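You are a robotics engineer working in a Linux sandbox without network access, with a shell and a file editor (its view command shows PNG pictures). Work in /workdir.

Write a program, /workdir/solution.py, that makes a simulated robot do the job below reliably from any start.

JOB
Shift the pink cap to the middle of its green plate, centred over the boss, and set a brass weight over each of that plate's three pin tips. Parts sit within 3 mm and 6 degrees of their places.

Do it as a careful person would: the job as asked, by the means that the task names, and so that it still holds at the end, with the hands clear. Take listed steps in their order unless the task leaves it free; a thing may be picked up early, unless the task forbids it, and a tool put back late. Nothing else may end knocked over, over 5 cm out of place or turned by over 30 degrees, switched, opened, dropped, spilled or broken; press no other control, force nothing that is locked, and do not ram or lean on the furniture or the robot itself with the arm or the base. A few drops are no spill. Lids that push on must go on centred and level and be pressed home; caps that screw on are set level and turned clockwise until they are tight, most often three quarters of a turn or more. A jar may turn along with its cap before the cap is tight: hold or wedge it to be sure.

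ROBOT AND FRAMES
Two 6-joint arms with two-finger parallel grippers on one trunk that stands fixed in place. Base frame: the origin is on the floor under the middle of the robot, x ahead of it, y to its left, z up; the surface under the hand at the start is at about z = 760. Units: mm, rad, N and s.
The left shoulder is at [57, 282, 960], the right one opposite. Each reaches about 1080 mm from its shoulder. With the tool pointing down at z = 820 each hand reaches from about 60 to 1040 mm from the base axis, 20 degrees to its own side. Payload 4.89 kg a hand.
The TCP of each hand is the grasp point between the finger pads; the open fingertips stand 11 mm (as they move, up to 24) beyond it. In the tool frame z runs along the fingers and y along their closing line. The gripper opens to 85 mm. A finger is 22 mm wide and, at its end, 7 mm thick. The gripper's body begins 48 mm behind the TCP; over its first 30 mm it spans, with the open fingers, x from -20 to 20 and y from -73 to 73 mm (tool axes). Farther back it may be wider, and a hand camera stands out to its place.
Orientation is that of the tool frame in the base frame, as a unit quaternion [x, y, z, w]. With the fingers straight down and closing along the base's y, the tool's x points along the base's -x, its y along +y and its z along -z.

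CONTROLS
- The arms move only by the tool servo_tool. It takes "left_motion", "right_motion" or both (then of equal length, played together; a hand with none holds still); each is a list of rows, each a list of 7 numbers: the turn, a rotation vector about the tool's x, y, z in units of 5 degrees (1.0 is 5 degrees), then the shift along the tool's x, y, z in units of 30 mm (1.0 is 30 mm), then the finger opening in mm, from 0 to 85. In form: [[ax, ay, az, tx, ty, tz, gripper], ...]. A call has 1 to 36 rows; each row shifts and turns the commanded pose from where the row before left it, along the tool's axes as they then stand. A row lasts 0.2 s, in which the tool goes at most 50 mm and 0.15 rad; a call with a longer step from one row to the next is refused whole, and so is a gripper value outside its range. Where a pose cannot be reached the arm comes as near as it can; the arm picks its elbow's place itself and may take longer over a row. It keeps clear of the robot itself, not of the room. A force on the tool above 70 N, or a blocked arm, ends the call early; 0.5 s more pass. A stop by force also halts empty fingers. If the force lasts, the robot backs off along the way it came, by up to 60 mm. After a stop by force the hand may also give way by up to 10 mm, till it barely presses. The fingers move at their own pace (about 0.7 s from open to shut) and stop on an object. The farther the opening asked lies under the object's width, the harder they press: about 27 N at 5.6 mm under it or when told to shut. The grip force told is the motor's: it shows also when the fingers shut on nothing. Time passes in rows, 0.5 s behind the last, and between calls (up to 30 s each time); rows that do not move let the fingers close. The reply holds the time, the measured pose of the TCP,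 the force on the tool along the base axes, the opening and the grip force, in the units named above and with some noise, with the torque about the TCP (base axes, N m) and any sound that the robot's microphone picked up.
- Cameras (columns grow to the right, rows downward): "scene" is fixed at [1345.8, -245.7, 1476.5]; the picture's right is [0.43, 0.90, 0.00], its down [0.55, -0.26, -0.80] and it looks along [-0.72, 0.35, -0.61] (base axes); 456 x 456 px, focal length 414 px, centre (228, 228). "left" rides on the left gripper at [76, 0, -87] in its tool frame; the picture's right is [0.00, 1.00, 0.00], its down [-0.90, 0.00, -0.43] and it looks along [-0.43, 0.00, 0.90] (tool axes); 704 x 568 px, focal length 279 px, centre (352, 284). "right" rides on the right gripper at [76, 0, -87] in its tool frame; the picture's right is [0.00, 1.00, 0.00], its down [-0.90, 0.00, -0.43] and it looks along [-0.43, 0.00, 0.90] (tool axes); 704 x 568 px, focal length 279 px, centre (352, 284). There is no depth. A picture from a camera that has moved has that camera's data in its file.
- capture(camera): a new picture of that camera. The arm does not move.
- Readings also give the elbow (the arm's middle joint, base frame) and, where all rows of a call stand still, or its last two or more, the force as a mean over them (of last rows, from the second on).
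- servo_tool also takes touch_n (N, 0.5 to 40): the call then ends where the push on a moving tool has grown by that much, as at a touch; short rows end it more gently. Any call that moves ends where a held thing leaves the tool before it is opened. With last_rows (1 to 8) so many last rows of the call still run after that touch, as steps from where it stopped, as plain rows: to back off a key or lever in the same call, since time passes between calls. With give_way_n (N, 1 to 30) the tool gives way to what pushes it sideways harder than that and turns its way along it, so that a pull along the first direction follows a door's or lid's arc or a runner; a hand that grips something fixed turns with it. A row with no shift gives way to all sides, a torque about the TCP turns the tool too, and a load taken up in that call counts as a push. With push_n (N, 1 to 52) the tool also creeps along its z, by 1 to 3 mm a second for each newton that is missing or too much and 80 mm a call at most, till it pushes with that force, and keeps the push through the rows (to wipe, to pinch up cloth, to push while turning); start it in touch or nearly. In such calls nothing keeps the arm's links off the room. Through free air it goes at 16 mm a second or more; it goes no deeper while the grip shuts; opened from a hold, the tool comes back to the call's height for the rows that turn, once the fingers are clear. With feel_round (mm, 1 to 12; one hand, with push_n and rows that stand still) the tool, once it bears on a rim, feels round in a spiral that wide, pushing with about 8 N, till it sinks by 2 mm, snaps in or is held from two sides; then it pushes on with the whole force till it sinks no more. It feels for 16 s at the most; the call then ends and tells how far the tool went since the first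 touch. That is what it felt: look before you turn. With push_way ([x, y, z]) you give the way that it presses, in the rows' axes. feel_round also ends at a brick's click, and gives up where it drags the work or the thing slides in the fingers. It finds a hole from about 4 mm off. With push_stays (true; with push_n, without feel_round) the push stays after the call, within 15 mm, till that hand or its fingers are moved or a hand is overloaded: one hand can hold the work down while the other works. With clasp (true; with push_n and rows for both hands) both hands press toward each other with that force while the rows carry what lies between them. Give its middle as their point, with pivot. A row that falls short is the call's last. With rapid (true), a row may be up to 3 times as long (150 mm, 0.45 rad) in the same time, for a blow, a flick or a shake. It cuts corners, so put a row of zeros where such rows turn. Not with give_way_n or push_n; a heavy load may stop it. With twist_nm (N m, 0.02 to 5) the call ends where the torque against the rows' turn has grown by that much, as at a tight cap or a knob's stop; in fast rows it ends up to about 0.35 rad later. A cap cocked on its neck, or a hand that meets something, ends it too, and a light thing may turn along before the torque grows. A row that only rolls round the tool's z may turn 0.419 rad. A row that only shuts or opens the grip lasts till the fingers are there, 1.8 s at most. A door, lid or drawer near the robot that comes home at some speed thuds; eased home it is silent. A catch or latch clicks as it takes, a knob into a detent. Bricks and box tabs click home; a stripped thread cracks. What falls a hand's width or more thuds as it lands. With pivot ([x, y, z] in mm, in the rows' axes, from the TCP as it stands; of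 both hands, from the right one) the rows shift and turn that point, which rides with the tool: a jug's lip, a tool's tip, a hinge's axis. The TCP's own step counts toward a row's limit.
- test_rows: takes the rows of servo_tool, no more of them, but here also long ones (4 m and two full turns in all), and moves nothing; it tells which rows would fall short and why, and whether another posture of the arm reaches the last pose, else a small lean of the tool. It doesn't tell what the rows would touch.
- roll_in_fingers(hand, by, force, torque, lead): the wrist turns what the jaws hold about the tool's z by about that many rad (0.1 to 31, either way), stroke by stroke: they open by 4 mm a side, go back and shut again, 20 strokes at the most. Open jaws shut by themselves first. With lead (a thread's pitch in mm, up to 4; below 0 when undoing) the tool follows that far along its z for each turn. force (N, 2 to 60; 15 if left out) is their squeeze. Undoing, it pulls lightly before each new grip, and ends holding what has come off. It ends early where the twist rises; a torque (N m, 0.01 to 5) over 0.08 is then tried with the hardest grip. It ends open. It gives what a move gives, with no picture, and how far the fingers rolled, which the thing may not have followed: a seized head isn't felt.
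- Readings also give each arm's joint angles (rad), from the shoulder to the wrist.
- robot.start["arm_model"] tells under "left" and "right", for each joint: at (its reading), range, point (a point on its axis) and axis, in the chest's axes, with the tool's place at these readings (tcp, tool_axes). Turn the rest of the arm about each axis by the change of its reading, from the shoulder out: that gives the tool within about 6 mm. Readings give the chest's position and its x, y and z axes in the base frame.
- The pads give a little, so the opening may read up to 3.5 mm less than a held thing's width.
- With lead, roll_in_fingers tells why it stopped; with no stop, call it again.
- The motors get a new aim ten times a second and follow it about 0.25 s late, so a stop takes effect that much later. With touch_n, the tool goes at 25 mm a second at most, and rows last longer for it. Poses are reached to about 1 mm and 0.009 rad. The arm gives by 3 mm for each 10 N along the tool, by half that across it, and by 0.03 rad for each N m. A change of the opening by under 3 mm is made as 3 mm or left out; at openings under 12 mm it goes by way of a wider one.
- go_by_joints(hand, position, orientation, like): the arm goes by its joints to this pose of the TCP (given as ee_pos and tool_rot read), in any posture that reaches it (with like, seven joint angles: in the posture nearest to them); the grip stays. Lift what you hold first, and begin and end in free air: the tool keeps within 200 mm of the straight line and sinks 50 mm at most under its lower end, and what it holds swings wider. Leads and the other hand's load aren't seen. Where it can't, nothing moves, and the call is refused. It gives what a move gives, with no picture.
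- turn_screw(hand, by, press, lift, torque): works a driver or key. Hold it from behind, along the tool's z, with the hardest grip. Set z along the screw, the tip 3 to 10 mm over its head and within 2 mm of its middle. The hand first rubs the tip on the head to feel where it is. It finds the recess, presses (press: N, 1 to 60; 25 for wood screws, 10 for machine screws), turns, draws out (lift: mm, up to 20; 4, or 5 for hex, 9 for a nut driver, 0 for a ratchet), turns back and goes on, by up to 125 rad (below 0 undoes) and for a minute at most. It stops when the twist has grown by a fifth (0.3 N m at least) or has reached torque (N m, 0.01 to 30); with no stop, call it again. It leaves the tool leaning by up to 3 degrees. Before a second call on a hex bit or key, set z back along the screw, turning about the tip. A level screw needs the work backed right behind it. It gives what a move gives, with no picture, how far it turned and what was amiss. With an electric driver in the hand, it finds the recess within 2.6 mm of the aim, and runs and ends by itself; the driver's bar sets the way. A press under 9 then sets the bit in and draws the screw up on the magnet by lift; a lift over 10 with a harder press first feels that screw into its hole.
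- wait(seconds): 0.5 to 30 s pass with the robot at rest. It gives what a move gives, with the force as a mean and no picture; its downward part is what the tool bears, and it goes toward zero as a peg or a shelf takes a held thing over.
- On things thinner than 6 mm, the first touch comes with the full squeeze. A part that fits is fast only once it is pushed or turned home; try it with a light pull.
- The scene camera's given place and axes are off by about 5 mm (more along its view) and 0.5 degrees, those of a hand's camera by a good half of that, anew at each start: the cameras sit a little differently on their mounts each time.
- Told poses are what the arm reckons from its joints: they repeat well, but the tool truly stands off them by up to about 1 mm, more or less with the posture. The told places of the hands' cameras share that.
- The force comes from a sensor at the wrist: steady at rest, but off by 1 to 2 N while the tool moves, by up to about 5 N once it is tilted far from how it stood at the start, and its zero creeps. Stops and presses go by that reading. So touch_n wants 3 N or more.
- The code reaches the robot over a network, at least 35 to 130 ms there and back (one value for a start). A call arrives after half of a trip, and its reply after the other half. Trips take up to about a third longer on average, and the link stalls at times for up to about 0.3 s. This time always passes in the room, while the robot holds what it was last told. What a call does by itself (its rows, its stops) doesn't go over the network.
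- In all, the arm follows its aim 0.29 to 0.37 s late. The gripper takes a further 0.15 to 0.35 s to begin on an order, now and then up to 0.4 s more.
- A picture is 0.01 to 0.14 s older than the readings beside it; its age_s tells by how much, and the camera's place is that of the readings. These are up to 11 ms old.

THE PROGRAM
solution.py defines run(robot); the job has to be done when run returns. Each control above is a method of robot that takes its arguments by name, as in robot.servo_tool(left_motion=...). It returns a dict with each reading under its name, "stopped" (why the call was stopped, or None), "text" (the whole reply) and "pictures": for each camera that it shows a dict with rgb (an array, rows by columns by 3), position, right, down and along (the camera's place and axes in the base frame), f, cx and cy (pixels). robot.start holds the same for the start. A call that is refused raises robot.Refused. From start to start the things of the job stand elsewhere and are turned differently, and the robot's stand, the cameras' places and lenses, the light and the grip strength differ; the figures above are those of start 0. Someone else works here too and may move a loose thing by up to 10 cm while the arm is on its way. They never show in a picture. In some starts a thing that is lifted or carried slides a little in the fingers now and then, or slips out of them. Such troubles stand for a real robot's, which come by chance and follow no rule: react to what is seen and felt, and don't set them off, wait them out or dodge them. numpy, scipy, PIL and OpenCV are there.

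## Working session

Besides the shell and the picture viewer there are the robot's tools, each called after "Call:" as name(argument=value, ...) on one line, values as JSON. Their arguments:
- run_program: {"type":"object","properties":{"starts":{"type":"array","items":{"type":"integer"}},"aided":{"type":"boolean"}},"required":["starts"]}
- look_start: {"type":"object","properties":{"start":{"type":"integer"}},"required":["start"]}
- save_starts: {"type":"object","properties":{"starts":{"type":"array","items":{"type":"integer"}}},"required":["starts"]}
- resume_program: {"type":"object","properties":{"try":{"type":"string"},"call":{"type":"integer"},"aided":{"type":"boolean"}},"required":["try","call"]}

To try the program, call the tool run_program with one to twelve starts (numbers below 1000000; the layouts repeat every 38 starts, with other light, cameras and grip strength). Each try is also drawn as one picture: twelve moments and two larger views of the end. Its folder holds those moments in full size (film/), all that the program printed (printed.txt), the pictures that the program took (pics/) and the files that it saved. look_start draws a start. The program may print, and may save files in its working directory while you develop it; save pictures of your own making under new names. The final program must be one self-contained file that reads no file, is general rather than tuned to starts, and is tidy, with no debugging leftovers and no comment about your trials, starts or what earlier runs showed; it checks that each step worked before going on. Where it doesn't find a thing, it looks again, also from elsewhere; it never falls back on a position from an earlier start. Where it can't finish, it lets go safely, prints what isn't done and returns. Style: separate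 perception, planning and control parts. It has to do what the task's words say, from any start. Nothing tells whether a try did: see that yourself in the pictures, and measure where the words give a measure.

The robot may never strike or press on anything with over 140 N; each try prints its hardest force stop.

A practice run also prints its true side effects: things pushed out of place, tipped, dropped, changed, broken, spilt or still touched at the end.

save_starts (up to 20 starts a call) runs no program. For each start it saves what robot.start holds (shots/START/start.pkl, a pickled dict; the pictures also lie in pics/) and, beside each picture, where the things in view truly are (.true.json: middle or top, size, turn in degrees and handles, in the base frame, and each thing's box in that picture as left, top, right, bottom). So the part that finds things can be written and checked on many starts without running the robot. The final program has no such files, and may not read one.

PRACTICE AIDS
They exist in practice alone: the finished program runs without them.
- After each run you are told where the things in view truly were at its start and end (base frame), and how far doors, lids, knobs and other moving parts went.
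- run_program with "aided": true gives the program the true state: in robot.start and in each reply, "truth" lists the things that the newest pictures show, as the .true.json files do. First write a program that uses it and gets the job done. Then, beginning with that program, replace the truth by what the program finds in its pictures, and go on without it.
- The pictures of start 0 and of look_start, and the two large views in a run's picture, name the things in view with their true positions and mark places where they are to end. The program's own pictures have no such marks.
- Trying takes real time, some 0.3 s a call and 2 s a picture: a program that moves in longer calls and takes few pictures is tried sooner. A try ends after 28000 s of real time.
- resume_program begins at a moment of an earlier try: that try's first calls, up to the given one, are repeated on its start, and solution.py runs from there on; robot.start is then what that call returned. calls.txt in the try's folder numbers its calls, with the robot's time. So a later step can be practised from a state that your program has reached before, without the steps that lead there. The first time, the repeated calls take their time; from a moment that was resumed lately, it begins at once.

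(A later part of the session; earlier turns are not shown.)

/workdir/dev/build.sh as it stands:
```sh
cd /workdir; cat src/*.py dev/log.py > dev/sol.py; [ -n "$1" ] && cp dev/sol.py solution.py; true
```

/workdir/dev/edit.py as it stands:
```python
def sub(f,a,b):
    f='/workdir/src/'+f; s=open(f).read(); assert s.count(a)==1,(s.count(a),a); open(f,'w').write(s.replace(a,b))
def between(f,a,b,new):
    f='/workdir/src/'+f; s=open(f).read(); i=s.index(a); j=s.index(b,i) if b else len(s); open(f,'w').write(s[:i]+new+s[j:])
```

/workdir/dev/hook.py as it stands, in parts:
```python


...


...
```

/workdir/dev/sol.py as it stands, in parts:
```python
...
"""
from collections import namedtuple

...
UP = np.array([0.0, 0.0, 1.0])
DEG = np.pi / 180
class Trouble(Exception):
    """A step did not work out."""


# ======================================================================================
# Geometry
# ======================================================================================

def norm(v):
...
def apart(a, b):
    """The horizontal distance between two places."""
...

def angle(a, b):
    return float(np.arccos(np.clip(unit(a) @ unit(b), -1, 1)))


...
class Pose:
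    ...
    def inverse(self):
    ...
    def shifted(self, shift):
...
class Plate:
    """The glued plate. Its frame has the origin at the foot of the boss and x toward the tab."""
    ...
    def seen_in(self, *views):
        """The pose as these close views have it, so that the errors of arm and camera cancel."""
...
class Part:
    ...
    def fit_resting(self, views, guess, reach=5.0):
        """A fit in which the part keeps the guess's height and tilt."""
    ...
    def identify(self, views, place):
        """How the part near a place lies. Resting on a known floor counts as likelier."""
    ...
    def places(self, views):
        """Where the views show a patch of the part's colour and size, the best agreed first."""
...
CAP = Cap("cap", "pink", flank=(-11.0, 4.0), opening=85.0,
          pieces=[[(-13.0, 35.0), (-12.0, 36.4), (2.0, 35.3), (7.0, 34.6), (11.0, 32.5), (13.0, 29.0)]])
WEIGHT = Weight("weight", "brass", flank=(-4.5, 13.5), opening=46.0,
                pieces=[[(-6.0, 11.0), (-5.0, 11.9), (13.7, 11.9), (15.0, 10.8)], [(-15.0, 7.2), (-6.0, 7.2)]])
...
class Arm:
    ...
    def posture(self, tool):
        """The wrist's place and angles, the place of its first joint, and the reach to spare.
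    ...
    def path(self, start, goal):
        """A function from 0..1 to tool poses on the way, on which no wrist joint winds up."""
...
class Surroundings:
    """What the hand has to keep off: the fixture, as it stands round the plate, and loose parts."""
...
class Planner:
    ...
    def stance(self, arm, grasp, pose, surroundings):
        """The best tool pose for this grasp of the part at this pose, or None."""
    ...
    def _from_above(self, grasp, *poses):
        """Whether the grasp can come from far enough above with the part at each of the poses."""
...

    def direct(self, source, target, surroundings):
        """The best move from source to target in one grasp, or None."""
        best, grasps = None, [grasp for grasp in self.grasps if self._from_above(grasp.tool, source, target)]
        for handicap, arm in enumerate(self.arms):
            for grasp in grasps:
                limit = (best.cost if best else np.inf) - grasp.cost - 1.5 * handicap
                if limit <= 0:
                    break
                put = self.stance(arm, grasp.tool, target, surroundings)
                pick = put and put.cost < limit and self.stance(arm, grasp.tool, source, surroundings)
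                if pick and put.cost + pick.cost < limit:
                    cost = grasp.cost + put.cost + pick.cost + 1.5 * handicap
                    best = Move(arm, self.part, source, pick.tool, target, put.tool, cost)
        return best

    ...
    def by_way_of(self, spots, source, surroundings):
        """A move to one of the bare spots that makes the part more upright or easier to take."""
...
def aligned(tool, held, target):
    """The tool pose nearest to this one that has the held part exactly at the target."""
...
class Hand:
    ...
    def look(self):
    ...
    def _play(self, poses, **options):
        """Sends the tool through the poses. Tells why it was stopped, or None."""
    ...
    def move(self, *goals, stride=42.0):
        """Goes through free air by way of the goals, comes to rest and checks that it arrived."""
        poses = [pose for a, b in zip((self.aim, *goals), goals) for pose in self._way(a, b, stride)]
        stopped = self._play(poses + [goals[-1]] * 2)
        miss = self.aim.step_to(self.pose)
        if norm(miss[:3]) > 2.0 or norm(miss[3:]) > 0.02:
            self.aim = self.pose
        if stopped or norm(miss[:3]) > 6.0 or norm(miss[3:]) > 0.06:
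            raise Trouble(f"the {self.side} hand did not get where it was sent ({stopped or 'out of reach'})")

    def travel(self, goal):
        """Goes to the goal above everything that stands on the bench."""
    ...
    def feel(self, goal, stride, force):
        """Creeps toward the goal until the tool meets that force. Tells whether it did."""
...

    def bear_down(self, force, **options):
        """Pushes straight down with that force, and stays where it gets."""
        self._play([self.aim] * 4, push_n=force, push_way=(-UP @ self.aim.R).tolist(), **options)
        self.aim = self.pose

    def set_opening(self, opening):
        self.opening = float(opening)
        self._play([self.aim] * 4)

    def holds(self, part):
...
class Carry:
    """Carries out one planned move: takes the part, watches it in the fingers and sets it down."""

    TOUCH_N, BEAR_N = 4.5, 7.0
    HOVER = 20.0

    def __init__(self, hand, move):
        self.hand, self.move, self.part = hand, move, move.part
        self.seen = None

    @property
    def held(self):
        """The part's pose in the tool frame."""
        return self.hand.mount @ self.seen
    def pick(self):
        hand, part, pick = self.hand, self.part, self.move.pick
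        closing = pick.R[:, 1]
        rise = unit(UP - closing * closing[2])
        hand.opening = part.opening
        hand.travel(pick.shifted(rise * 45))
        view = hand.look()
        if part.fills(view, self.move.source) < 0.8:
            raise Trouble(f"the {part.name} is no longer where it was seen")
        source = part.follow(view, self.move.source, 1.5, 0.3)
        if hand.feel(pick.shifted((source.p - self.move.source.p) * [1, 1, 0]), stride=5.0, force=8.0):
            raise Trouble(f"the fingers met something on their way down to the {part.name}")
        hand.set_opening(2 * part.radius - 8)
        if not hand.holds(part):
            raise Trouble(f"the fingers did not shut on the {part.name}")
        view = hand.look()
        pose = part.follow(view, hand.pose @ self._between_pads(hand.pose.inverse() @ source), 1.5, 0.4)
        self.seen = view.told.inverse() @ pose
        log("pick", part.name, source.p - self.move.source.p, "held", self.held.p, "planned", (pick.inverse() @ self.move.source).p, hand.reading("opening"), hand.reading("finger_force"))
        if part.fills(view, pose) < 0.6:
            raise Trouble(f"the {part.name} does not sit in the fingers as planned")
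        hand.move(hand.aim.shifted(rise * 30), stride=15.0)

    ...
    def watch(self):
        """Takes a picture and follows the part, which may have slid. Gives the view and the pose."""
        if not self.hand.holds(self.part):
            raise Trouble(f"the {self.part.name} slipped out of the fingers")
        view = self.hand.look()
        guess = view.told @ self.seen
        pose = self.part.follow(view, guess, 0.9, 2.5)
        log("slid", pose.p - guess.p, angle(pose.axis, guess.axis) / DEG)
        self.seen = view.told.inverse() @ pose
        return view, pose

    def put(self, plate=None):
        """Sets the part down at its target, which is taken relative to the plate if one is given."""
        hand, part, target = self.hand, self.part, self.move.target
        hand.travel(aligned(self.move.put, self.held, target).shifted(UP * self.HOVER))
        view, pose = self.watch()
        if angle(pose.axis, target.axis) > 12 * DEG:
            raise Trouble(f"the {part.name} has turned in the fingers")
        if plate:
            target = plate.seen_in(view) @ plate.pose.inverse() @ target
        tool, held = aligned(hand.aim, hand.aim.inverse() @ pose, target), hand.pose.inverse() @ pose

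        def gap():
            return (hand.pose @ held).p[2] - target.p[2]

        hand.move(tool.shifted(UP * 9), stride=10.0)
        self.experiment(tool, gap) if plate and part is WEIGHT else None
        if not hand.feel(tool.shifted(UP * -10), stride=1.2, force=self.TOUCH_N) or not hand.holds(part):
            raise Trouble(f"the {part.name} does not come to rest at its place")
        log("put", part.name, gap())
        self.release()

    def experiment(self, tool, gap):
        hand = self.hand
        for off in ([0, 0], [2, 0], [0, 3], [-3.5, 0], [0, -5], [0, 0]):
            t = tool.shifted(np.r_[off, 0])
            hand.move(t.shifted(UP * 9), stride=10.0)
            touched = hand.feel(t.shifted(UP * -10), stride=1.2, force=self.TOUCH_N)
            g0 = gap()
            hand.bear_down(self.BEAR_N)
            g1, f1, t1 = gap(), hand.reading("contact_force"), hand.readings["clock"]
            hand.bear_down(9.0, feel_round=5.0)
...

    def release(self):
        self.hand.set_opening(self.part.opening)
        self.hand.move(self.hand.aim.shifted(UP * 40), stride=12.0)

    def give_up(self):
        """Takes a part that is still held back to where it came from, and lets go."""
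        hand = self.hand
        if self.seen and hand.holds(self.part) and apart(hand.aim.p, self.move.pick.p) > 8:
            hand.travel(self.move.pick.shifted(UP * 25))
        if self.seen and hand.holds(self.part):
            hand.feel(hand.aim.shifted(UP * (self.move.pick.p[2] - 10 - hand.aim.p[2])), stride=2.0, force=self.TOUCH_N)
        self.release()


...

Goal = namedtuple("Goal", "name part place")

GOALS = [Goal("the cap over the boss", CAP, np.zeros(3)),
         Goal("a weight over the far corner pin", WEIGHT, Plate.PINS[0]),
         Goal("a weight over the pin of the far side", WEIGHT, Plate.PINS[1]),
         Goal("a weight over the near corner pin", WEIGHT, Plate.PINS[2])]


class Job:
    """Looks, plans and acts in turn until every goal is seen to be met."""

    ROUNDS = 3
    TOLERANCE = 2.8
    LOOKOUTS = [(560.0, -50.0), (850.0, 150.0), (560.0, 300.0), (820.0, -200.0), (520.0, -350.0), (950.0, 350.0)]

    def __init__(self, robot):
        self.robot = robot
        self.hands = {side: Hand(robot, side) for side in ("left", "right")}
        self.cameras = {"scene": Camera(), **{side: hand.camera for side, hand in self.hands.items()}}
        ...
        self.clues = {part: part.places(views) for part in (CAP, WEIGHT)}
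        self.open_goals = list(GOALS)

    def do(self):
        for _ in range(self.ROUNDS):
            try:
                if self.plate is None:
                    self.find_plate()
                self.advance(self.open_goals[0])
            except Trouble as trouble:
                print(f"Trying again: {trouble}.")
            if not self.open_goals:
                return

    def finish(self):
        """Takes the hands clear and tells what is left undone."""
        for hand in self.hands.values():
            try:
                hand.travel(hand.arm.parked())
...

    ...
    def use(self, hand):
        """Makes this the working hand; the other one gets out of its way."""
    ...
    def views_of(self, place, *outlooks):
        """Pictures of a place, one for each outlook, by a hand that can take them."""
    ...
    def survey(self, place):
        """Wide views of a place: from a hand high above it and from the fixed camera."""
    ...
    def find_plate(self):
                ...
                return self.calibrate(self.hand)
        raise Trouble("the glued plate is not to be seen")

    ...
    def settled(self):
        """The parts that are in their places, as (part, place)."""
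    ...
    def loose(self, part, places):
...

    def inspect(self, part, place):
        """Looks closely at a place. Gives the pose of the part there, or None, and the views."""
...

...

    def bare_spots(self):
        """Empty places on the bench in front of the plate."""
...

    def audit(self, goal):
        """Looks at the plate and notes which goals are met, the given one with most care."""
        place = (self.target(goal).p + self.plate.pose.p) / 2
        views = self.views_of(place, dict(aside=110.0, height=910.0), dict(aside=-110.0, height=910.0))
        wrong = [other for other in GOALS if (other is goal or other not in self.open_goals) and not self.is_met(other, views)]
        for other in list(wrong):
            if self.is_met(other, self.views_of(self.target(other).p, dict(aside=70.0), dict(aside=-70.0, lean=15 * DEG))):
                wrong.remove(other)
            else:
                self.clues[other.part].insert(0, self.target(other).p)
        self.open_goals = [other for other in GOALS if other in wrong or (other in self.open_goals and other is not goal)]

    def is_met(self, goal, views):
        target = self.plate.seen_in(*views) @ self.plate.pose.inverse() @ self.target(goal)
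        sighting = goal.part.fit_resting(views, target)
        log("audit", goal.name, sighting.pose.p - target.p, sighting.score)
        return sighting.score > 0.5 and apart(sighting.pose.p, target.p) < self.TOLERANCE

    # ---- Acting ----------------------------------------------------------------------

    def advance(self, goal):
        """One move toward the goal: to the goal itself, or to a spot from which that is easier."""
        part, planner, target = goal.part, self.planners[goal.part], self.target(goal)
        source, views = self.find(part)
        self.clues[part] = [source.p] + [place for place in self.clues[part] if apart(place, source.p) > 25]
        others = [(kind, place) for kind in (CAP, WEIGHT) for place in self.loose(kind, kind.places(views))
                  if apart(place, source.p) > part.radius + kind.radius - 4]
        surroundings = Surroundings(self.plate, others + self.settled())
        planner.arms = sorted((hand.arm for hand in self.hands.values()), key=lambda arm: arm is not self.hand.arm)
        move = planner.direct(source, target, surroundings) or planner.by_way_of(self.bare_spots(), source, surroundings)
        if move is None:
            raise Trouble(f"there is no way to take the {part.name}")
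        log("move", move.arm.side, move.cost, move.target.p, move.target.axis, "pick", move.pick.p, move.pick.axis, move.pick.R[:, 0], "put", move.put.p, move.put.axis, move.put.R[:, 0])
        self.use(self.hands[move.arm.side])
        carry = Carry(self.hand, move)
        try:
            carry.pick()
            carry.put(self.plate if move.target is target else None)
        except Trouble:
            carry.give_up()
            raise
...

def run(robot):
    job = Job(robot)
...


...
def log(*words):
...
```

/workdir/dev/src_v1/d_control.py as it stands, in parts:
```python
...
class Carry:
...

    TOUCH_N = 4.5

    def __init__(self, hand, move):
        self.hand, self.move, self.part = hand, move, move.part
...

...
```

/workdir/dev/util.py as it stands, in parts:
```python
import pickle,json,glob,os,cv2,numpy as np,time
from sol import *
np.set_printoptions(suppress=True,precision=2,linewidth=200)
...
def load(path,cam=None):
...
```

Call:
run_program(starts=[0], aided=true)

```text
start 0: the program ran to its end; ended at 223 s after 99 calls; force stops 0; side effects: none; picture: runs/010_start0/film.png
truly, at the start (base frame, mm): pink cap middle [881.0, 155.0, 817.0], turned -122.0 degrees; brass weight middle [495.0, -73.0, 775.0], turned 57.0 degrees; brass weight middle [646.0, -151.0, 775.0], turned -170.0 degrees; brass weight middle [559.0, 4.0, 775.0], turned 143.0 degrees; sponge middle [660.0, -320.0, 776.0]; batch card middle [665.0, 235.0, 760.0], its own corners [[608.0, 165.0, 760.0], [712.0, 157.0, 760.0], [723.0, 305.0, 760.0], [618.0, 312.0, 760.0]], 100% lying open; ink pad middle [665.0, 395.0, 768.0], turned -90.0 degrees; bench scale tare button middle [801.0, -446.0, 779.0], slid to -0.0 (shut 0.0, open 2.0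); sample cup middle [710.0, -510.0, 793.0], turned -90.0 degrees; bench scale middle [900.0, -375.0, 769.0], turned -90.0 degrees; blank left-hand green plate middle [873.0, -111.0, 767.0], turned -88.0 degrees; rubber stamp middle [685.0, 510.0, 799.0], turned -85.0 degrees; hex key middle [650.0, 65.0, 762.0], turned -65.0 degrees; sample cup middle [750.0, -595.0, 793.0], turned -90.0 degrees; glue pump middle [967.0, -565.0, 934.0], slid to -0.0 (shut 0.0, open 13.0)
truly, at the end (base frame, mm): pink cap middle [982.0, 225.0, 815.0], turned -102.0 degrees; brass weight middle [633.0, -28.0, 772.0], turned 112.0 degrees; brass weight middle [1078.0, 130.0, 817.0], turned -133.0 degrees; brass weight middle [559.0, 4.0, 775.0], turned 143.0 degrees; scrap tin middle [635.0, -685.0, 785.0], turned -90.0 degrees
truly, parts that move: bench scale tare button slides from 0 (shut) to 2 (open) mm: -0 at the start, -0 to -0 on the way, -0 at the end; glue pump slides from 0 (shut) to 13 (open) mm: -0 at the start, -0 to -0 on the way, -0 at the end; short fixture drawer slides from 0 (shut) to 420 (open) mm: 0 at the start, 0 to 0.1 on the way, 0 at the end
ank and bears again, or is held from two sides; the commanded pose is now the measured one []
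exp [0, 3] True -0.17 -0.19 [-2.6, -3.3, 6.8] round -1.41 [-1.22  1.02] 6.2 stopped in row 4 (left hand): it sank and bears again, or is held from two sides; the commanded pose is now the measured one []
clock: 122.4
left_ee_pos: [1066.8, 136.7, 832.5]
left_tool_rot: [0.868, -0.247, 0.418, 0.108]
left_contact_force: [1.6, -1.2, -0.7]
left_mean force: [0.02, -2.28, 6.12]
left_wrist_torque: [0.01, 0.01, -0.11]
left_opening: 23.7
left_finger_force: 26.4
left_joint angles: [0.065, 1.382, 0.0, 0.527, 2.747, 1.215, 2.812]
left_elbow: [476.1, 386.1, 1040.0]
right_ee_pos: [359.7, -610.0, 1099.4]
right_tool_rot: [0.0, 1.0, -0.002, 0.001]
right_contact_force: [-0.1, 0.0, 0.5]
right_mean force: [-0.23, 0.11, 0.33]
right_wrist_torque: [0.02, -0.01, -0.01]
right_opening: 85.1
right_finger_force: 0.1
right_joint angles: [-0.951, -0.396, 0.0, 1.995, 1.602, 1.571, -0.951]
right_elbow: [-30.0, -282.0, 1352.0]
left joints allow a turn about the tool's z of: [5.76, -0.175]
the left tool went since the first touch: [-1.9, -0.9, -1.6]
chest position: [0.2, -0.0, 959.9]
chest axes: [[1.0, -0.0001, 0.0], [0.00
exp [-3.5, 0] True 3.79 3.76 [0.3, -1.5, 5.8] round -1.63 [-0.62  1.52] 3.8 stopped in row 4 (left hand): it sank and bears again, or is held from two sides; the commanded pose is now the measured one []
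exp [0, -5] True 3.77 3.8 [0.4, -1.7, 7.0] round -0.35 [ -6.82 -16.58] 16.9 None []
exp [0, 0] True -1.65 -1.67 [1.2, 1.5, 6.1] round -1.75 [0.98 1.22] 5.4 stopped in row 4 (left hand): it sank and bears again, or is held from two sides; the commanded pose is now the measured one []
slid [ 0.02 -0.22 -0.12] 0.0
put weight -0.98
audit the cap over the boss [ 0.67  0.31 -0.2 ] 0.93
audit a weight over the far corner pin [ 0.24 -1.23  0.34] 0.94
inspect weight [496.82 -74.28 776.  ] [493.71 -73.26 780.  ] [494.45 -72.78 775.35] [-0.  0.  1.] 1.08
move left 2.19 [1077.63  248.24  817.34] [-0.  0.  1.] pick [500.08 -79.98 793.86] [-0.4   0.51 -0.77] [-0.47  0.6   0.64] put [1069.88  253.09  835.85] [ 0.54 -0.34 -0.77] [ 0.65 -0.41  0.64]
pick weight [-0.19 -0.71 -0.05] held [-5.47  0.48 20.15] planned [-4.89  0.   20.05] 23.9 26.8
Trying again: the left hand did not get where it was sent (stopped in row 14 (left hand): the held thing left the tool; the commanded pose is now the measured one).
Not done: a weight over the pin of the far side.
Not done: a weight over the near corner pin.
```

```bash
cd /workdir; cat runs/010_start0/printed.txt | cut -c1-420
```

```text
calibrated left 4 [980.72 224.39 802.34] 788 [-2.4  -1.28 -1.89]
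inspect cap [880.91 161.14 812.  ] [880.54 155.93 816.  ] [879.92 155.03 816.45] [-0.  0.  1.] 0.94
move left 5.6 [980.72 224.39 815.34] [-0.  0.  1.] pick [882.65 151.55 827.32] [ 0.16 -0.2  -0.97] [ 0.59 -0.76  0.26] put [984.48 222.04 826.21] [ 0.22 -0.14 -0.97] [ 0.82 -0.51  0.26]
pick cap [0.05 0.19 0.26] held [-6.28  0.62  9.78] planned [-7.09  0.    9.35] 72.9 26.4
slid [-0.03  0.05  0.06] 1.64
put cap 0.5
audit the cap over the boss [ 0.47  0.3  -0.34] 0.95
inspect weight [ 646.56 -147.78  772.  ] [ 644.57 -150.85  780.  ] [ 645.45 -150.4   775.35] [-0.  0.  1.] 1.07
move left 2.49 [1077.58  130.94  817.34] [-0.  0.  1.] pick [ 641.17 -139.79  792.05] [ 0.29 -0.71 -0.64] [ 0.24 -0.6   0.77] put [1067.89  137.01  834.05] [ 0.65 -0.41 -0.64] [ 0.54 -0.34  0.77]
pick weight [0.19 0.22 0.01] held [-4.28  0.52 18.46] planned [-5.45 -0.   19.5 ] 23.7 26.2
slid [ 0.   -0.25 -1.5 ] 0.0
exp [0, 0] True -1.51 -1.44 [0.9, -1.3, 6.2] round -1.21 [-1.12  1.22] 4.4 stopped in row 4 (left hand): it sank and bears again, or is held from two sides; the commanded pose is now the measured one []
exp [2, 0] True 1.59 0.39 [-4.2, 0.3, 5.6] round -1.47 [0.58 1.32] 5.6 stopped in row 4 (left hand): it sank and bears again, or is held from two sides; the commanded pose is now the measured one []
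exp [0, 3] True -0.17 -0.19 [-2.6, -3.3, 6.8] round -1.41 [-1.22  1.02] 6.2 stopped in row 4 (left hand): it sank and bears again, or is held from two sides; the commanded pose is now the measured one []
clock: 122.4
left_ee_pos: [1066.8, 136.7, 832.5]
left_tool_rot: [0.868, -0.247, 0.418, 0.108]
left_contact_force: [1.6, -1.2, -0.7]
left_mean force: [0.02, -2.28, 6.12]
left_wrist_torque: [0.01, 0.01, -0.11]
left_opening: 23.7
left_finger_force: 26.4
left_joint angles: [0.065, 1.382, 0.0, 0.527, 2.747, 1.215, 2.812]
left_elbow: [476.1, 386.1, 1040.0]
right_ee_pos: [359.7, -610.0, 1099.4]
right_tool_rot: [0.0, 1.0, -0.002, 0.001]
right_contact_force: [-0.1, 0.0, 0.5]
right_mean force: [-0.23, 0.11, 0.33]
right_wrist_torque: [0.02, -0.01, -0.01]
right_opening: 85.1
right_finger_force: 0.1
right_joint angles: [-0.951, -0.396, 0.0, 1.995, 1.602, 1.571, -0.951]
right_elbow: [-30.0, -282.0, 1352.0]
left joints allow a turn about the tool's z of: [5.76, -0.175]
the left tool went since the first touch: [-1.9, -0.9, -1.6]
chest position: [0.2, -0.0, 959.9]
chest axes: [[1.0, -0.0001, 0.0], [0.00
exp [-3.5, 0] True 3.79 3.76 [0.3, -1.5, 5.8] round -1.63 [-0.62  1.52] 3.8 stopped in row 4 (left hand): it sank and bears again, or is held from two sides; the commanded pose is now the measured one []
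exp [0, -5] True 3.77 3.8 [0.4, -1.7, 7.0] round -0.35 [ -6.82 -16.58] 16.9 None []
exp [0, 0] True -1.65 -1.67 [1.2, 1.5, 6.1] round -1.75 [0.98 1.22] 5.4 stopped in row 4 (left hand): it sank and bears again, or is held from two sides; the commanded pose is now the measured one []
slid [ 0.02 -0.22 -0.12] 0.0
put weight -0.98
audit the cap over the boss [ 0.67  0.31 -0.2 ] 0.93
audit a weight over the far corner pin [ 0.24 -1.23  0.34] 0.94
inspect weight [496.82 -74.28 776.  ] [493.71 -73.26 780.  ] [494.45 -72.78 775.35] [-0.  0.  1.] 1.08
move left 2.19 [1077.63  248.24  817.34] [-0.  0.  1.] pick [500.08 -79.98 793.86] [-0.4   0.51 -0.77] [-0.47  0.6   0.64] put [1069.88  253.09  835.85] [ 0.54 -0.34 -0.77] [ 0.65 -0.41  0.64]
pick weight [-0.19 -0.71 -0.05] held [-5.47  0.48 20.15] planned [-4.89  0.   20.05] 23.9 26.8
Trying again: the left hand did not get where it was sent (stopped in row 14 (left hand): the held thing left the tool; the commanded pose is now the measured one).
Not done: a weight over the pin of the far side.
Not done: a weight over the near corner pin.
```

```bash
cd /workdir; python - <<'EOF'
import cv2,json,numpy as np
ims=[cv2.imread(f'shots/{s}/pics/000_{c}.png') for s,c in ((6,'scene'),(6,'left'))]
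a=cv2.resize(ims[0],(852,852),interpolation=cv2.INTER_CUBIC); b=cv2.resize(ims[1],(1056,852),interpolation=cv2.INTER_CUBIC)
cv2.imwrite('/tmp/a.png',np.hstack([a,b]))
import glob
seen=set()
for f in sorted(glob.glob('shots/*/pics/*.true.json')):
    for t in json.load(open(f))['things']:
        if 'drawer' in t['name'] and t['name'] not in seen: seen.add(t['name']); print(f,t)
EOF
```

```text
shots/12/pics/000_left.true.json {'name': 'short fixture drawer', 'centre': [891.0, 305.0, 750.0], 'handles': [[896.0, 537.0, 750.0]], 'moves': 'slides', 'axis': [0.0, 1.0, 0.0], 'now': 0.0, 'shut_open': [0.0, 420.0], 'box': [229, 257, 629, 453]}
```

View /tmp/a.png

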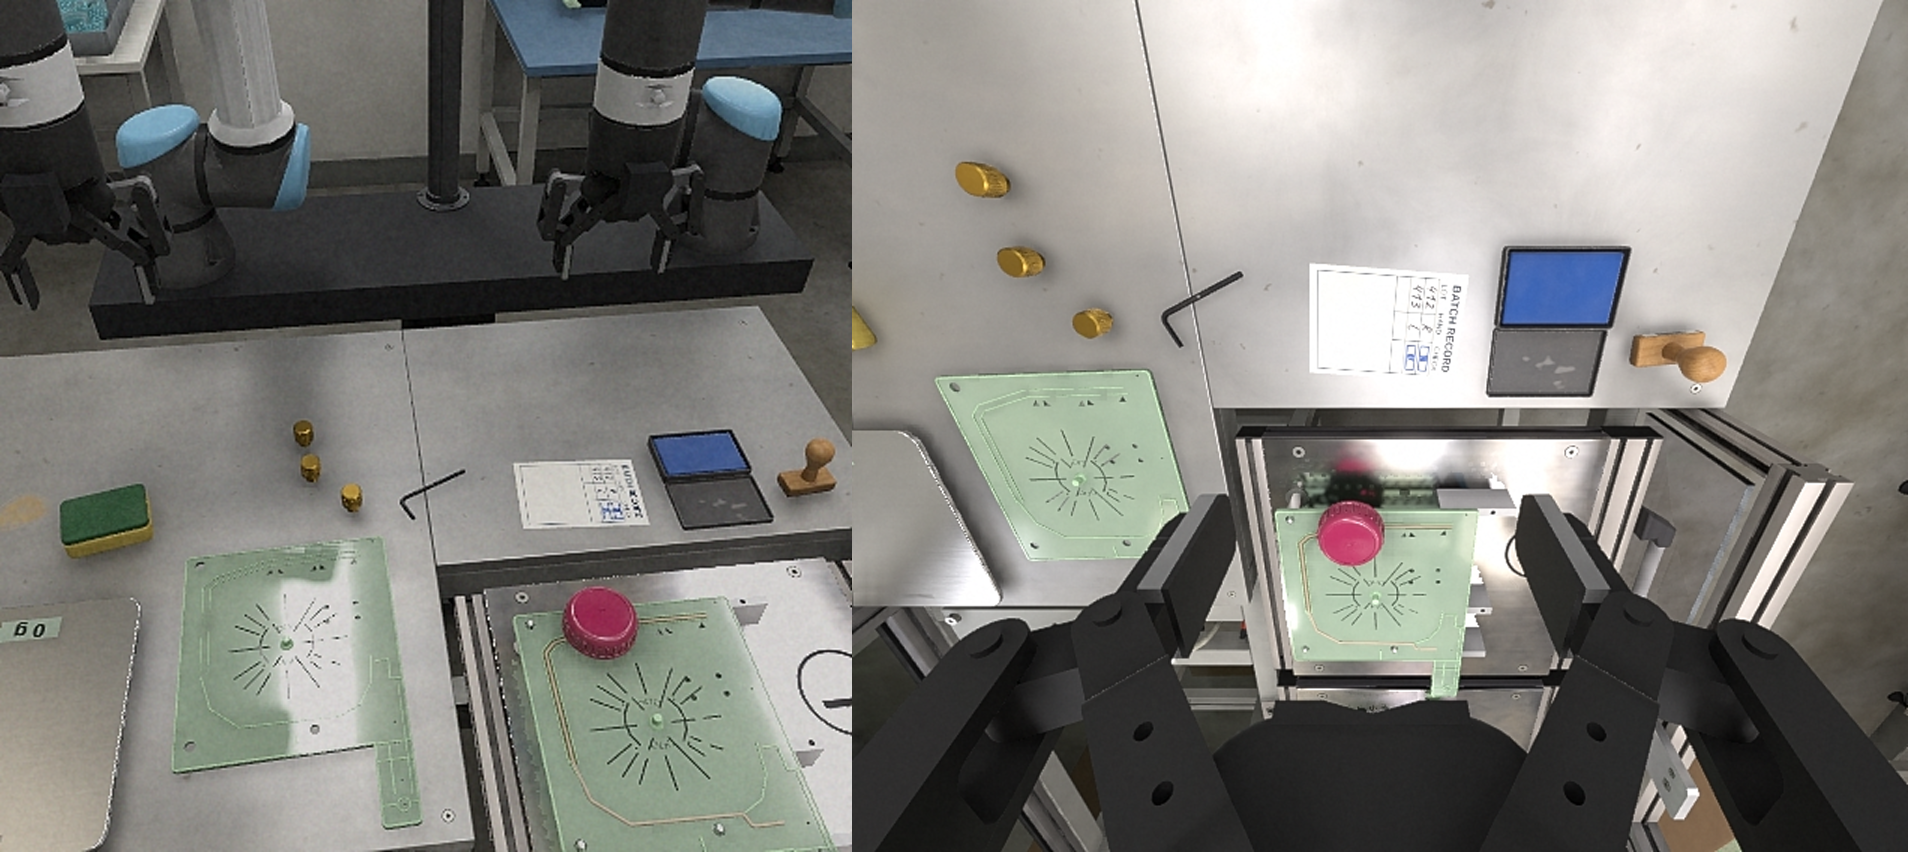

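```bash
cd /workdir/dev; python - <<'EOF'
from edit import *
sub('a_head.py','''    """A step did not work out."""
''','''    """A step did not work out."""


class DeadEnd(Trouble):
    """No next step could be found."""
''')
D='d_control.py'
between(D,'    def bear_down(','    def set_opening','''    def feel_round(self, force, width):
        """Bears down and circles till the tool sinks or is held from two sides. Tells whether it was."""
        stopped = self._play([self.aim] * 4, push_n=force, push_way=(-UP @ self.aim.R).tolist(), feel_round=width)
        self.aim = self.pose
        return stopped is not None

''')
sub(D,'''    TOUCH_N, BEAR_N = 4.5, 7.0
    HOVER = 20.0
''','''    TOUCH_N = 4.5
    HOVER = 20.0
''')
sub(D,'''        if hand.feel(pick.shifted((source.p - self.move.source.p) * [1, 1, 0]), stride=5.0, force=8.0):
            raise Trouble(f"the fingers met something on their way down to the {part.name}")
''','''        pick = pick.shifted((source.p - self.move.source.p) * [1, 1, 0])
        if hand.feel(pick, stride=5.0, force=8.0):
            if norm(hand.pose.p - pick.p) > 4:
                raise Trouble(f"the fingers met something on their way down to the {part.name}")
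            hand.move(hand.aim.shifted(UP * 1.5))
''')
between(D,'    def put(self','    def release','''    def put(self, plate=None):
        """Sets the part down at its target, which is taken relative to the plate if one is given."""
        hand, part, target = self.hand, self.part, self.move.target
        hover = aligned(self.move.put, self.held, target).shifted(UP * self.HOVER)
        hand.travel(hover)
        for _ in range(3):
            view, pose = self.watch()
            if angle(pose.axis, target.axis) > 12 * DEG:
                raise Trouble(f"the {part.name} has turned in the fingers")
            if plate:
                target = plate.seen_in(view) @ plate.pose.inverse() @ self.move.target
            if self._lower(pose, target, over_pin=plate and part is WEIGHT):
                return self.release()
            hand.move(hand.aim.shifted(UP * 12), hover, stride=10.0)
        raise Trouble(f"the {part.name} does not come to rest at its place")

    def _lower(self, pose, target, over_pin):
        """Lowers the part from its pose till it bears. Tells whether it then rests at the target."""
        hand = self.hand
        tool, held = aligned(hand.aim, hand.aim.inverse() @ pose, target), hand.pose.inverse() @ pose
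        hand.move(tool.shifted(UP * 9), stride=10.0)
        bears = hand.feel(tool.shifted(UP * -11), stride=1.2, force=self.TOUCH_N)
        log("put", self.part.name, bears, (hand.pose @ held).p - target.p, "slack", hand.arm.posture(tool).slack)
        if bears and over_pin and hand.holds(self.part) and (hand.pose @ held).p[2] > target.p[2] + 1.2:
            bears = hand.feel_round(force=9.0, width=4.0)
            log("round", bears, (hand.pose @ held).p - target.p)
        miss = (hand.pose @ held).p - target.p
        return bears and hand.holds(self.part) and norm(miss[:2]) < 4.5 and miss[2] < (3.0 if over_pin else 7.0)

''')
sub(D,'''        if not self.hand.holds(self.part):
            raise Trouble(f"the {self.part.name} slipped out of the fingers")
        view = self.hand.look()
''','''        view = self.hand.look()
''')
sub(D,'''        if stopped or norm(miss[:3]) > 6.0 or norm(miss[3:]) > 0.06:
            raise Trouble(f"the {self.side} hand did not get where it was sent ({stopped or 'out of reach'})")
''','''        if stopped or norm(miss[:3]) > 6.0 or norm(miss[3:]) > 0.06:
            raise Trouble(stopped or f"the {self.side} hand did not get where it was sent")
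''')
sub(D,'''        for _ in range(3):
            view, pose = self.watch()
''','''        for _ in range(3):
            if not hand.holds(part):
                raise Trouble(f"the {part.name} slipped out of the fingers")
            view, pose = self.watch()
''')
C='c_planning.py'
sub(C,'''    def direct(self, source''','''    def reaches(self, target, surroundings):
        """Whether any hand can hold the part at the target."""
        return any(self.stance(arm, grasp.tool, target, surroundings)
                   for grasp in self.grasps if self._from_above(grasp.tool, target) for arm in self.arms)

    def direct(self, source''')
J='e_job.py'
between(J,'    def do(self):','    def finish','''    def do(self):
        dead_ends = 0
        for _ in range(self.ROUNDS):
            try:
                if self.plate is None:
                    self.find_plate()
                self.advance(self.open_goals[0])
            except Trouble as trouble:
                print(f"Trouble: {trouble}.")
                dead_ends += isinstance(trouble, DeadEnd)
            if not self.open_goals or dead_ends == 2:
                return

''')
sub(J,'ROUNDS = 3','ROUNDS = 16')
sub(J,'raise Trouble("the glued plate is not to be seen")','raise DeadEnd("the glued plate is not to be seen")')
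between(J,'    def inspect(self','    def bare_spots','''    def note(self, part, places):
        """Makes these the first clues to where such parts are."""
        self.clues[part] = places + [clue for clue in self.clues[part] if is_new(clue, places)]

    def inspect(self, part, place, known):
        """Looks closely at a place. Gives the pose of a part there that isn't known yet, or None, and the views."""
        views = self.views_of(place, dict(aside=120.0), dict(aside=-120.0))
        for third_look in False, True:
            if third_look:
                views += self.views_of(place, dict(lean=5 * DEG, turn=60 * DEG))
            nearby = [other for other in self.loose(part, part.places(views))
                      if apart(other, place) < 150 and is_new(other, known, part.radius)]
            for other in sorted(nearby, key=lambda other: apart(other, place))[:3]:
                sighting = part.identify(views, other)
                log("inspect", part.name, place, other, sighting.pose.p, sighting.pose.axis, sighting.score)
                if sighting.score > 0.62:
                    return sighting.pose, views
            if not nearby:
                break
        return None, views

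    def find(self, part):
        """Yields the loose parts of this kind, each with the views that show it. It looks all over if need be."""
        looked_at, found = [], []
        for lookout in [None] + self.LOOKOUTS:
            if lookout:
                self.note(part, self.loose(part, part.places(self.survey(lookout)))[:4])
            for place in self.loose(part, self.clues[part])[:5]:
                if is_new(place, looked_at + found):
                    pose, views = self.inspect(part, place, found)
                    looked_at.append(place)
                    if pose:
                        found.append(pose.p)
                        yield pose, views

''')
between(J,'    def audit(self','def run(','''    def audit(self, goal):
        """Looks at the plate and notes which goals are met, the given one with most care."""
        place = (self.target(goal).p + self.plate.pose.p) / 2
        views = self.views_of(place, dict(aside=110.0, height=910.0), dict(aside=-110.0, height=910.0))
        self.attempts[goal] += 1
        done = [other for other in GOALS if other is goal or other not in self.open_goals]
        for other in list(done):
            target = self.target(other).p
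            tolerance = 1.8 if other is goal and goal.part is CAP and self.attempts[goal] < 3 else 2.8
            if self.miss(other, views) > tolerance and self.miss(other, self.views_of(
                    target, dict(aside=70.0), dict(aside=-70.0, lean=15 * DEG))) > tolerance:
                done.remove(other)
                self.note(other.part, [target])
        self.open_goals = [other for other in GOALS if other not in done]

    def miss(self, goal, views):
        """How far the views show the goal's part from its place; endless if they don't show it there."""
        target = self.plate.seen_in(*views) @ self.plate.pose.inverse() @ self.target(goal)
        sighting = goal.part.fit_resting(views, target)
        log("audit", goal.name, sighting.pose.p - target.p, sighting.score)
        return apart(sighting.pose.p, target.p) if sighting.score > 0.5 else np.inf

    # ---- Acting ----------------------------------------------------------------------

    def surroundings(self, part, source, views):
        """What stands round a part that is to be taken, as the views show it."""
        parts = self.settled()
        for kind in CAP, WEIGHT:
            count = sum(goal.part is kind for goal in self.open_goals)
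            parts += [(kind, place) for place in self.loose(kind, kind.places(views))[:count]
                      if apart(place, source.p) > part.radius + kind.radius - 4]
        return Surroundings(self.plate, parts)

    def advance(self, goal):
        """One move toward the goal: to the goal itself, or to a spot from which that is easier."""
        part, planner, target = goal.part, self.planners[goal.part], self.target(goal)
        planner.arms = sorted((hand.arm for hand in self.hands.values()), key=lambda arm: arm is not self.hand.arm)
        if not planner.reaches(target, Surroundings(self.plate, self.settled())):
            raise DeadEnd(f"no hand reaches far enough to set {goal.name}")
        for source, views in self.find(part):
            surroundings = self.surroundings(part, source, views)
            move = planner.direct(source, target, surroundings)
            if move:
                self.carry_out(move, self.plate)
                return self.audit(goal)
            move = planner.by_way_of(self.bare_spots(), source, surroundings)
            if move:
                self.carry_out(move)
                return self.note(part, [move.target.p])
        raise DeadEnd(f"there is no {part.name} that can be taken")

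    def carry_out(self, move, plate=None):
        log("move", move.arm.side, move.cost, move.target.p, move.target.axis, "pick", move.pick.p, move.pick.axis, move.pick.R[:, 0], "put", move.put.axis, move.put.R[:, 0])
        part = move.part
        self.use(self.hands[move.arm.side])
        self.clues[part] = [clue for clue in self.clues[part] if is_new(clue, [move.source.p])]
        carry = Carry(self.hand, move)
        try:
            carry.pick()
            carry.put(plate)
        except Trouble:
            self.note(part, [move.source.p])
            if carry.has_dropped():
                self.note(part, [np.r_[self.hand.pose.p[:2], move.source.p[2]]])
            carry.give_up()
            raise


''')
sub(J,'''    TOLERANCE = 2.8
''','')
sub(J,'''        self.open_goals = list(GOALS)
''','''        self.open_goals, self.attempts = list(GOALS), Counter()
''')
sub(J,'''Goal = namedtuple("Goal", "name part place")
''','''Goal = namedtuple("Goal", "name part place")
''')
sub(J,'''GOALS = [Goal("the cap over the boss", CAP, np.zeros(3)),
         Goal("a weight over the far corner pin", WEIGHT, Plate.PINS[0]),
         Goal("a weight over the pin of the far side", WEIGHT, Plate.PINS[1]),
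         Goal("a weight over the near corner pin", WEIGHT, Plate.PINS[2])]
''','''GOALS = [Goal("the cap over the boss", CAP, (0.0, 0.0, 0.0)),
         Goal("a weight over the far corner pin", WEIGHT, tuple(Plate.PINS[0])),
         Goal("a weight over the pin of the far side", WEIGHT, tuple(Plate.PINS[1])),
         Goal("a weight over the near corner pin", WEIGHT, tuple(Plate.PINS[2]))]
''')
sub('a_head.py','from collections import namedtuple','from collections import Counter, namedtuple')
sub('a_head.py','''def angle(a, b):''','''def is_new(place, others, distance=25.0):
    return all(apart(place, other) > distance for other in others)


def angle(a, b):''')
between(D,'    def give_up(',None,'''    def has_dropped(self):
        return self.seen is not None and not self.hand.holds(self.part)

    def give_up(self):
        """Takes a part that is still held back to where it came from, and lets go."""
        hand, pick = self.hand, self.move.pick
        if self.seen is not None and hand.holds(self.part):
            if apart(hand.aim.p, pick.p) > 8:
                hand.travel(pick.shifted(UP * 25))
            hand.feel(hand.aim.shifted(UP * (pick.p[2] - 10 - hand.aim.p[2])), stride=2.0, force=self.TOUCH_N)
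        self.release()


''')
EOF
cd ..; sh dev/build.sh; cat dev/sol.py dev/hook.py > solution.py; python -m pyflakes solution.py 2>/dev/null; python -c "import solution"
cat > dev/res.py <<'EOF'
import sys,glob,re,os
for r in sys.argv[1:]:
  for d in sorted(glob.glob(f'/workdir/runs/{r}*'),key=lambda d:int(d.split('start')[1])):
    L=open(d+'/printed.txt').read().splitlines()
    print(os.path.basename(d),open(d+'/calls.txt').read().splitlines()[-1],'|',L[-1][:40] if L else '')
    for l in L:
        if re.match('Trouble|Not |round|Traceback|\\w*Error',l): print('     ',l[:170])
EOF
```

```text
(no output)
```

```bash
cd /workdir; cat > dev/log.py <<'EOF'


np.set_printoptions(suppress=True, precision=2, linewidth=200)
_print = print


def log(*words):
    with open("log.txt", "a") as f:
        _print(*(round(float(w), 2) if isinstance(w, (float, np.floating)) else w for w in words), file=f)


def print(*words):
    log(*words)
    _print(str(words[0])[:110], *words[1:])
EOF
sed -i 's/^from sol import \*/from sol import *\nimport builtins; print=builtins.print/' dev/util.py; sed -i "s#/printed.txt#/log.txt#" dev/res.py; sh dev/build.sh; cat dev/sol.py dev/hook.py > solution.py
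```

```text
(no output)
```

Call:
run_program(starts=[2,8,13,14,10,23], aided=true)

```text
start 2: the program ran to its end; ended at 316 s after 165 calls; force stops 0; side effects: none; picture: runs/011_start2/film.png
truly, at the start (base frame, mm): pink cap middle [872.0, 162.0, 817.0], turned -11.0 degrees; brass weight middle [632.0, -104.0, 775.0], turned 151.0 degrees; brass weight middle [573.0, -212.0, 775.0], turned -113.0 degrees; brass weight middle [653.0, -205.0, 775.0], turned -23.0 degrees; sponge middle [660.0, -370.0, 776.0]; batch card middle [665.0, 185.0, 760.0], its own corners [[608.0, 115.0, 760.0], [712.0, 107.0, 760.0], [723.0, 255.0, 760.0], [618.0, 262.0, 760.0]], 100% lying open; ink pad middle [665.0, 345.0, 768.0], turned -90.0 degrees; sample cup middle [710.0, -560.0, 793.0], turned -90.0 degrees; hex key middle [650.0, 15.0, 762.0], turned -65.0 degrees; bench scale tare button middle [801.0, -496.0, 779.0], slid to -0.0 (shut 0.0, open 2.0); bench scale middle [900.0, -425.0, 769.0], turned -90.0 degrees; blank left-hand green plate middle [873.0, -161.0, 767.0], turned -88.0 degrees; rubber stamp middle [685.0, 460.0, 799.0], turned -85.0 degrees; sample cup middle [750.0, -645.0, 793.0], turned -90.0 degrees
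truly, at the end (base frame, mm): pink cap middle [981.0, 174.0, 815.0], turned -7.0 degrees; brass weight middle [1077.0, 81.0, 817.0], turned -173.0 degrees; brass weight middle [867.0, 80.0, 817.0], turned -83.0 degrees; brass weight middle [1078.0, 198.0, 817.0], turned 50.0 degrees; scrap tin middle [635.0, -735.0, 785.0], turned -90.0 degrees
truly, parts that move: bench scale tare button slides from 0 (shut) to 2 (open) mm: -0 at the start, -0 to -0 on the way, -0 at the end; short fixture drawer slides from 0 (shut) to 420 (open) mm: 0 at the start, 0 to 0 on the way, 0 at the end
Trouble: stopped in row 5 (left hand): the held thing left the tool; the commanded pose is now the measured on
Trouble: stopped in row 7 (left hand): the held thing left the tool; the commanded pose is now the measured on
Trouble: stopped in row 7 (left hand): the held thing left the tool; the commanded pose is now the measured on
Trouble: stopped in row 4 (left hand): the held thing left the tool; the commanded pose is now the measured on
Trouble: stopped in row 8 (left hand): the held thing left the tool; the commanded pose is now the measured on
Done: the cap and the three weights are seen in their places.

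start 8: the program ran to its end; ended at 220 s after 102 calls; force stops 0; side effects: none; picture: runs/011_start8/film.png
truly, at the start (base frame, mm): pink cap middle [861.0, 49.0, 816.0], turned -171.0 degrees; brass weight middle [546.0, -261.0, 775.0], turned 123.0 degrees; brass weight middle [630.0, -387.0, 775.0], turned 83.0 degrees; brass weight middle [666.0, -284.0, 775.0], turned 53.0 degrees; sponge middle [660.0, -470.0, 776.0]; batch card middle [665.0, 85.0, 760.0], its own corners [[607.0, 15.0, 760.0], [712.0, 7.0, 760.0], [723.0, 155.0, 760.0], [618.0, 162.0, 760.0]], 100% lying open; ink pad middle [665.0, 245.0, 768.0], turned -90.0 degrees; sample cup middle [710.0, -660.0, 793.0], turned -90.0 degrees; bench scale tare button middle [801.0, -596.0, 779.0], slid to -0.0 (shut 0.0, open 2.0); hex key middle [650.0, -85.0, 762.0], turned -65.0 degrees; rubber stamp middle [685.0, 360.0, 799.0], turned -85.0 degrees; sample cup middle [750.0, -745.0, 793.0], turned -90.0 degrees; bench scale middle [900.0, -525.0, 769.0], turned -90.0 degrees; blank left-hand green plate middle [873.0, -261.0, 767.0], turned -88.0 degrees
truly, at the end (base frame, mm): pink cap middle [981.0, 74.0, 815.0], turned -168.0 degrees; brass weight middle [1078.0, 98.0, 817.0], turned 175.0 degrees; brass weight middle [867.0, -20.0, 817.0], turned 112.0 degrees; brass weight middle [1078.0, -20.0, 817.0], turned -63.0 degrees
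truly, parts that move: bench scale tare button slides from 0 (shut) to 2 (open) mm: -0 at the start, -0 to -0 on the way, -0 at the end; short fixture drawer slides from 0 (shut) to 420 (open) mm: 0 at the start, 0 to 0 on the way, 0 at the end
Done: the cap and the three weights are seen in their places.

start 13: the program ran to its end; ended at 270 s after 126 calls; force stops 0; side effects: none; picture: runs/011_start13/film.png
truly, at the start (base frame, mm): pink cap middle [789.0, -37.0, 771.0], turned -154.0 degrees; brass weight middle [646.0, -160.0, 775.0], turned 101.0 degrees; brass weight middle [568.0, -236.0, 775.0], turned 153.0 degrees; brass weight middle [634.0, -266.0, 775.0], turned -117.0 degrees; batch card middle [665.0, 135.0, 760.0], its own corners [[607.0, 65.0, 760.0], [712.0, 58.0, 760.0], [723.0, 205.0, 760.0], [618.0, 212.0, 760.0]], 100% lying open; hex key middle [650.0, -35.0, 762.0], turned -65.0 degrees; sponge middle [660.0, -420.0, 776.0]; ink pad middle [665.0, 295.0, 768.0], turned -90.0 degrees; rubber stamp middle [685.0, 410.0, 799.0], turned -85.0 degrees
truly, at the end (base frame, mm): pink cap middle [981.0, 124.0, 815.0], turned -92.0 degrees; brass weight middle [1078.0, 148.0, 817.0], turned 145.0 degrees; brass weight middle [1078.0, 30.0, 817.0], turned -175.0 degrees; brass weight middle [867.0, 31.0, 817.0], turned -58.0 degrees
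truly, parts that move: short fixture drawer slides from 0 (shut) to 420 (open) mm: 0 at the start, 0 to 0 on the way, 0 at the end; bench scale tare button slides from 0 (shut) to 2 (open) mm: -0 at the start, -0 to -0 on the way, -0 at the end
Trouble: stopped in row 12 (left hand): the held thing left the tool; the commanded pose is now the measured o
Done: the cap and the three weights are seen in their places.

start 14: the program ran to its end; ended at 211 s after 95 calls; force stops 0; side effects: none; picture: runs/011_start14/film.png
truly, at the start (base frame, mm): pink cap middle [801.0, 71.0, 796.0], turned -173.0 degrees; brass weight middle [447.0, -238.0, 775.0], turned 104.0 degrees; brass weight middle [398.0, -44.0, 775.0], turned -153.0 degrees; brass weight middle [450.0, -45.0, 775.0], turned -132.0 degrees; sponge middle [610.0, -370.0, 776.0]; batch card middle [615.0, 185.0, 760.0], its own corners [[558.0, 115.0, 760.0], [662.0, 107.0, 760.0], [673.0, 255.0, 760.0], [568.0, 262.0, 760.0]], 100% lying open; hex key middle [600.0, 15.0, 762.0], turned -65.0 degrees; ink pad middle [615.0, 345.0, 768.0], turned -90.0 degrees; bench scale tare button middle [751.0, -496.0, 779.0], slid to -0.0 (shut 0.0, open 2.0); sample cup middle [660.0, -560.0, 793.0], turned -90.0 degrees; blank left-hand green plate middle [823.0, -161.0, 767.0], turned -88.0 degrees; bench scale middle [850.0, -425.0, 769.0], turned -90.0 degrees; rubber stamp middle [635.0, 460.0, 799.0], turned -85.0 degrees
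truly, at the end (base frame, mm): pink cap middle [932.0, 175.0, 815.0], turned -60.0 degrees; brass weight middle [817.0, 81.0, 817.0], turned 141.0 degrees; brass weight middle [1028.0, 198.0, 817.0], turned -111.0 degrees; brass weight middle [1028.0, 81.0, 817.0], turned -28.0 degrees; scrap tin middle [585.0, -735.0, 785.0], turned -90.0 degrees; sample cup middle [660.0, -560.0, 793.0], turned -90.0 degrees; mixing stick middle [683.0, -750.0, 831.0], turned -90.0 degrees
truly, parts that move: bench scale tare button slides from 0 (shut) to 2 (open) mm: -0 at the start, -0 to -0 on the way, -0 at the end; short fixture drawer slides from 0 (shut) to 420 (open) mm: 0 at the start, 0 to 0.4 on the way, 0.3 at the end
Done: the cap and the three weights are seen in their places.

start 10: the program ran to its end; ended at 256 s after 116 calls; force stops 0; side effects: none; picture: runs/011_start10/film.png
truly, at the start (base frame, mm): pink cap middle [756.0, 255.0, 772.0], turned -13.0 degrees; brass weight middle [546.0, 88.0, 775.0], turned -53.0 degrees; brass weight middle [605.0, -65.0, 775.0], turned 46.0 degrees; brass weight middle [669.0, -13.0, 775.0], turned -71.0 degrees; sponge middle [660.0, -270.0, 776.0]; batch card middle [665.0, 285.0, 760.0], its own corners [[608.0, 215.0, 760.0], [712.0, 207.0, 760.0], [723.0, 355.0, 760.0], [618.0, 362.0, 760.0]], 100% lying open; ink pad middle [665.0, 445.0, 768.0], turned -90.0 degrees; hex key middle [650.0, 115.0, 762.0], turned -65.0 degrees; rubber stamp middle [685.0, 560.0, 799.0], turned -85.0 degrees; blank left-hand green plate middle [873.0, -61.0, 767.0], turned -88.0 degrees; sample cup middle [710.0, -460.0, 793.0], turned -90.0 degrees; bench scale middle [900.0, -325.0, 769.0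], turned -90.0 degrees
truly, at the end (base frame, mm): pink cap middle [981.0, 274.0, 815.0], turned 46.0 degrees; brass weight middle [867.0, 181.0, 817.0], turned -41.0 degrees; brass weight middle [1078.0, 180.0, 817.0], turned 57.0 degrees; brass weight middle [1079.0, 298.0, 817.0], turned -35.0 degrees; scrap tin middle [635.0, -635.0, 785.0], turned -90.0 degrees
truly, parts that move: short fixture drawer slides from 0 (shut) to 420 (open) mm: 0 at the start, 0 to 0 on the way, 0 at the end
Done: the cap and the three weights are seen in their places.

start 23: the program ran to its end; ended at 227 s after 107 calls; force stops 0; side effects: none; picture: runs/011_start23/film.png
truly, at the start (base frame, mm): pink cap middle [905.0, 287.0, 815.0], turned -20.0 degrees; brass weight middle [533.0, -95.0, 775.0], turned 39.0 degrees; brass weight middle [497.0, -46.0, 775.0], turned 18.0 degrees; brass weight middle [536.0, 22.0, 775.0], turned -98.0 degrees; sponge middle [560.0, -270.0, 776.0]; blank left-hand green plate middle [773.0, -61.0, 767.0], turned -88.0 degrees; batch card middle [565.0, 285.0, 760.0], its own corners [[508.0, 215.0, 760.0], [612.0, 207.0, 760.0], [623.0, 355.0, 760.0], [518.0, 362.0, 760.0]], 100% lying open; ink pad middle [565.0, 445.0, 768.0], turned -90.0 degrees; glued left-hand green plate middle [917.0, 276.0, 805.0], turned -90.0 degrees; bench scale middle [800.0, -325.0, 769.0], turned -90.0 degrees; rubber stamp middle [585.0, 560.0, 799.0], turned -85.0 degrees; bench scale tare button middle [701.0, -396.0, 779.0], slid to -0.0 (shut 0.0, open 2.0); hex key middle [550.0, 115.0, 762.0], turned -65.0 degrees; short fixture drawer middle [891.0, 405.0, 750.0], slid to 0.0 (shut 0.0, open 420.0); sample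 cup middle [610.0, -460.0, 793.0], turned -90.0 degrees
truly, at the end (base frame, mm): pink cap middle [882.0, 275.0, 815.0], turned -20.0 degrees; brass weight middle [767.0, 181.0, 817.0], turned 66.0 degrees; brass weight middle [978.0, 298.0, 817.0], turned 52.0 degrees; brass weight middle [978.0, 181.0, 817.0], turned -58.0 degrees; scrap tin middle [535.0, -635.0, 785.0], turned -90.0 degrees; mixing stick middle [633.0, -650.0, 831.0], turned -90.0 degrees; rubber stamp middle [585.0, 560.0, 799.0], turned -85.0 degrees; ink pad middle [565.0, 445.0, 768.0], turned -90.0 degrees; stick pot middle [650.0, -650.0, 797.0], turned -90.0 degrees; sample cup middle [610.0, -460.0, 793.0], turned -90.0 degrees; sample cup middle [650.0, -545.0, 793.0], turned -90.0 degrees
truly, parts that move: bench scale tare button slides from 0 (shut) to 2 (open) mm: -0 at the start, -0 to -0 on the way, -0 at the end; short fixture drawer slides from 0 (shut) to 420 (open) mm: 0 at the start, 0 to 0 on the way, 0 at the end
Done: the cap and the three weights are seen in their places.
```

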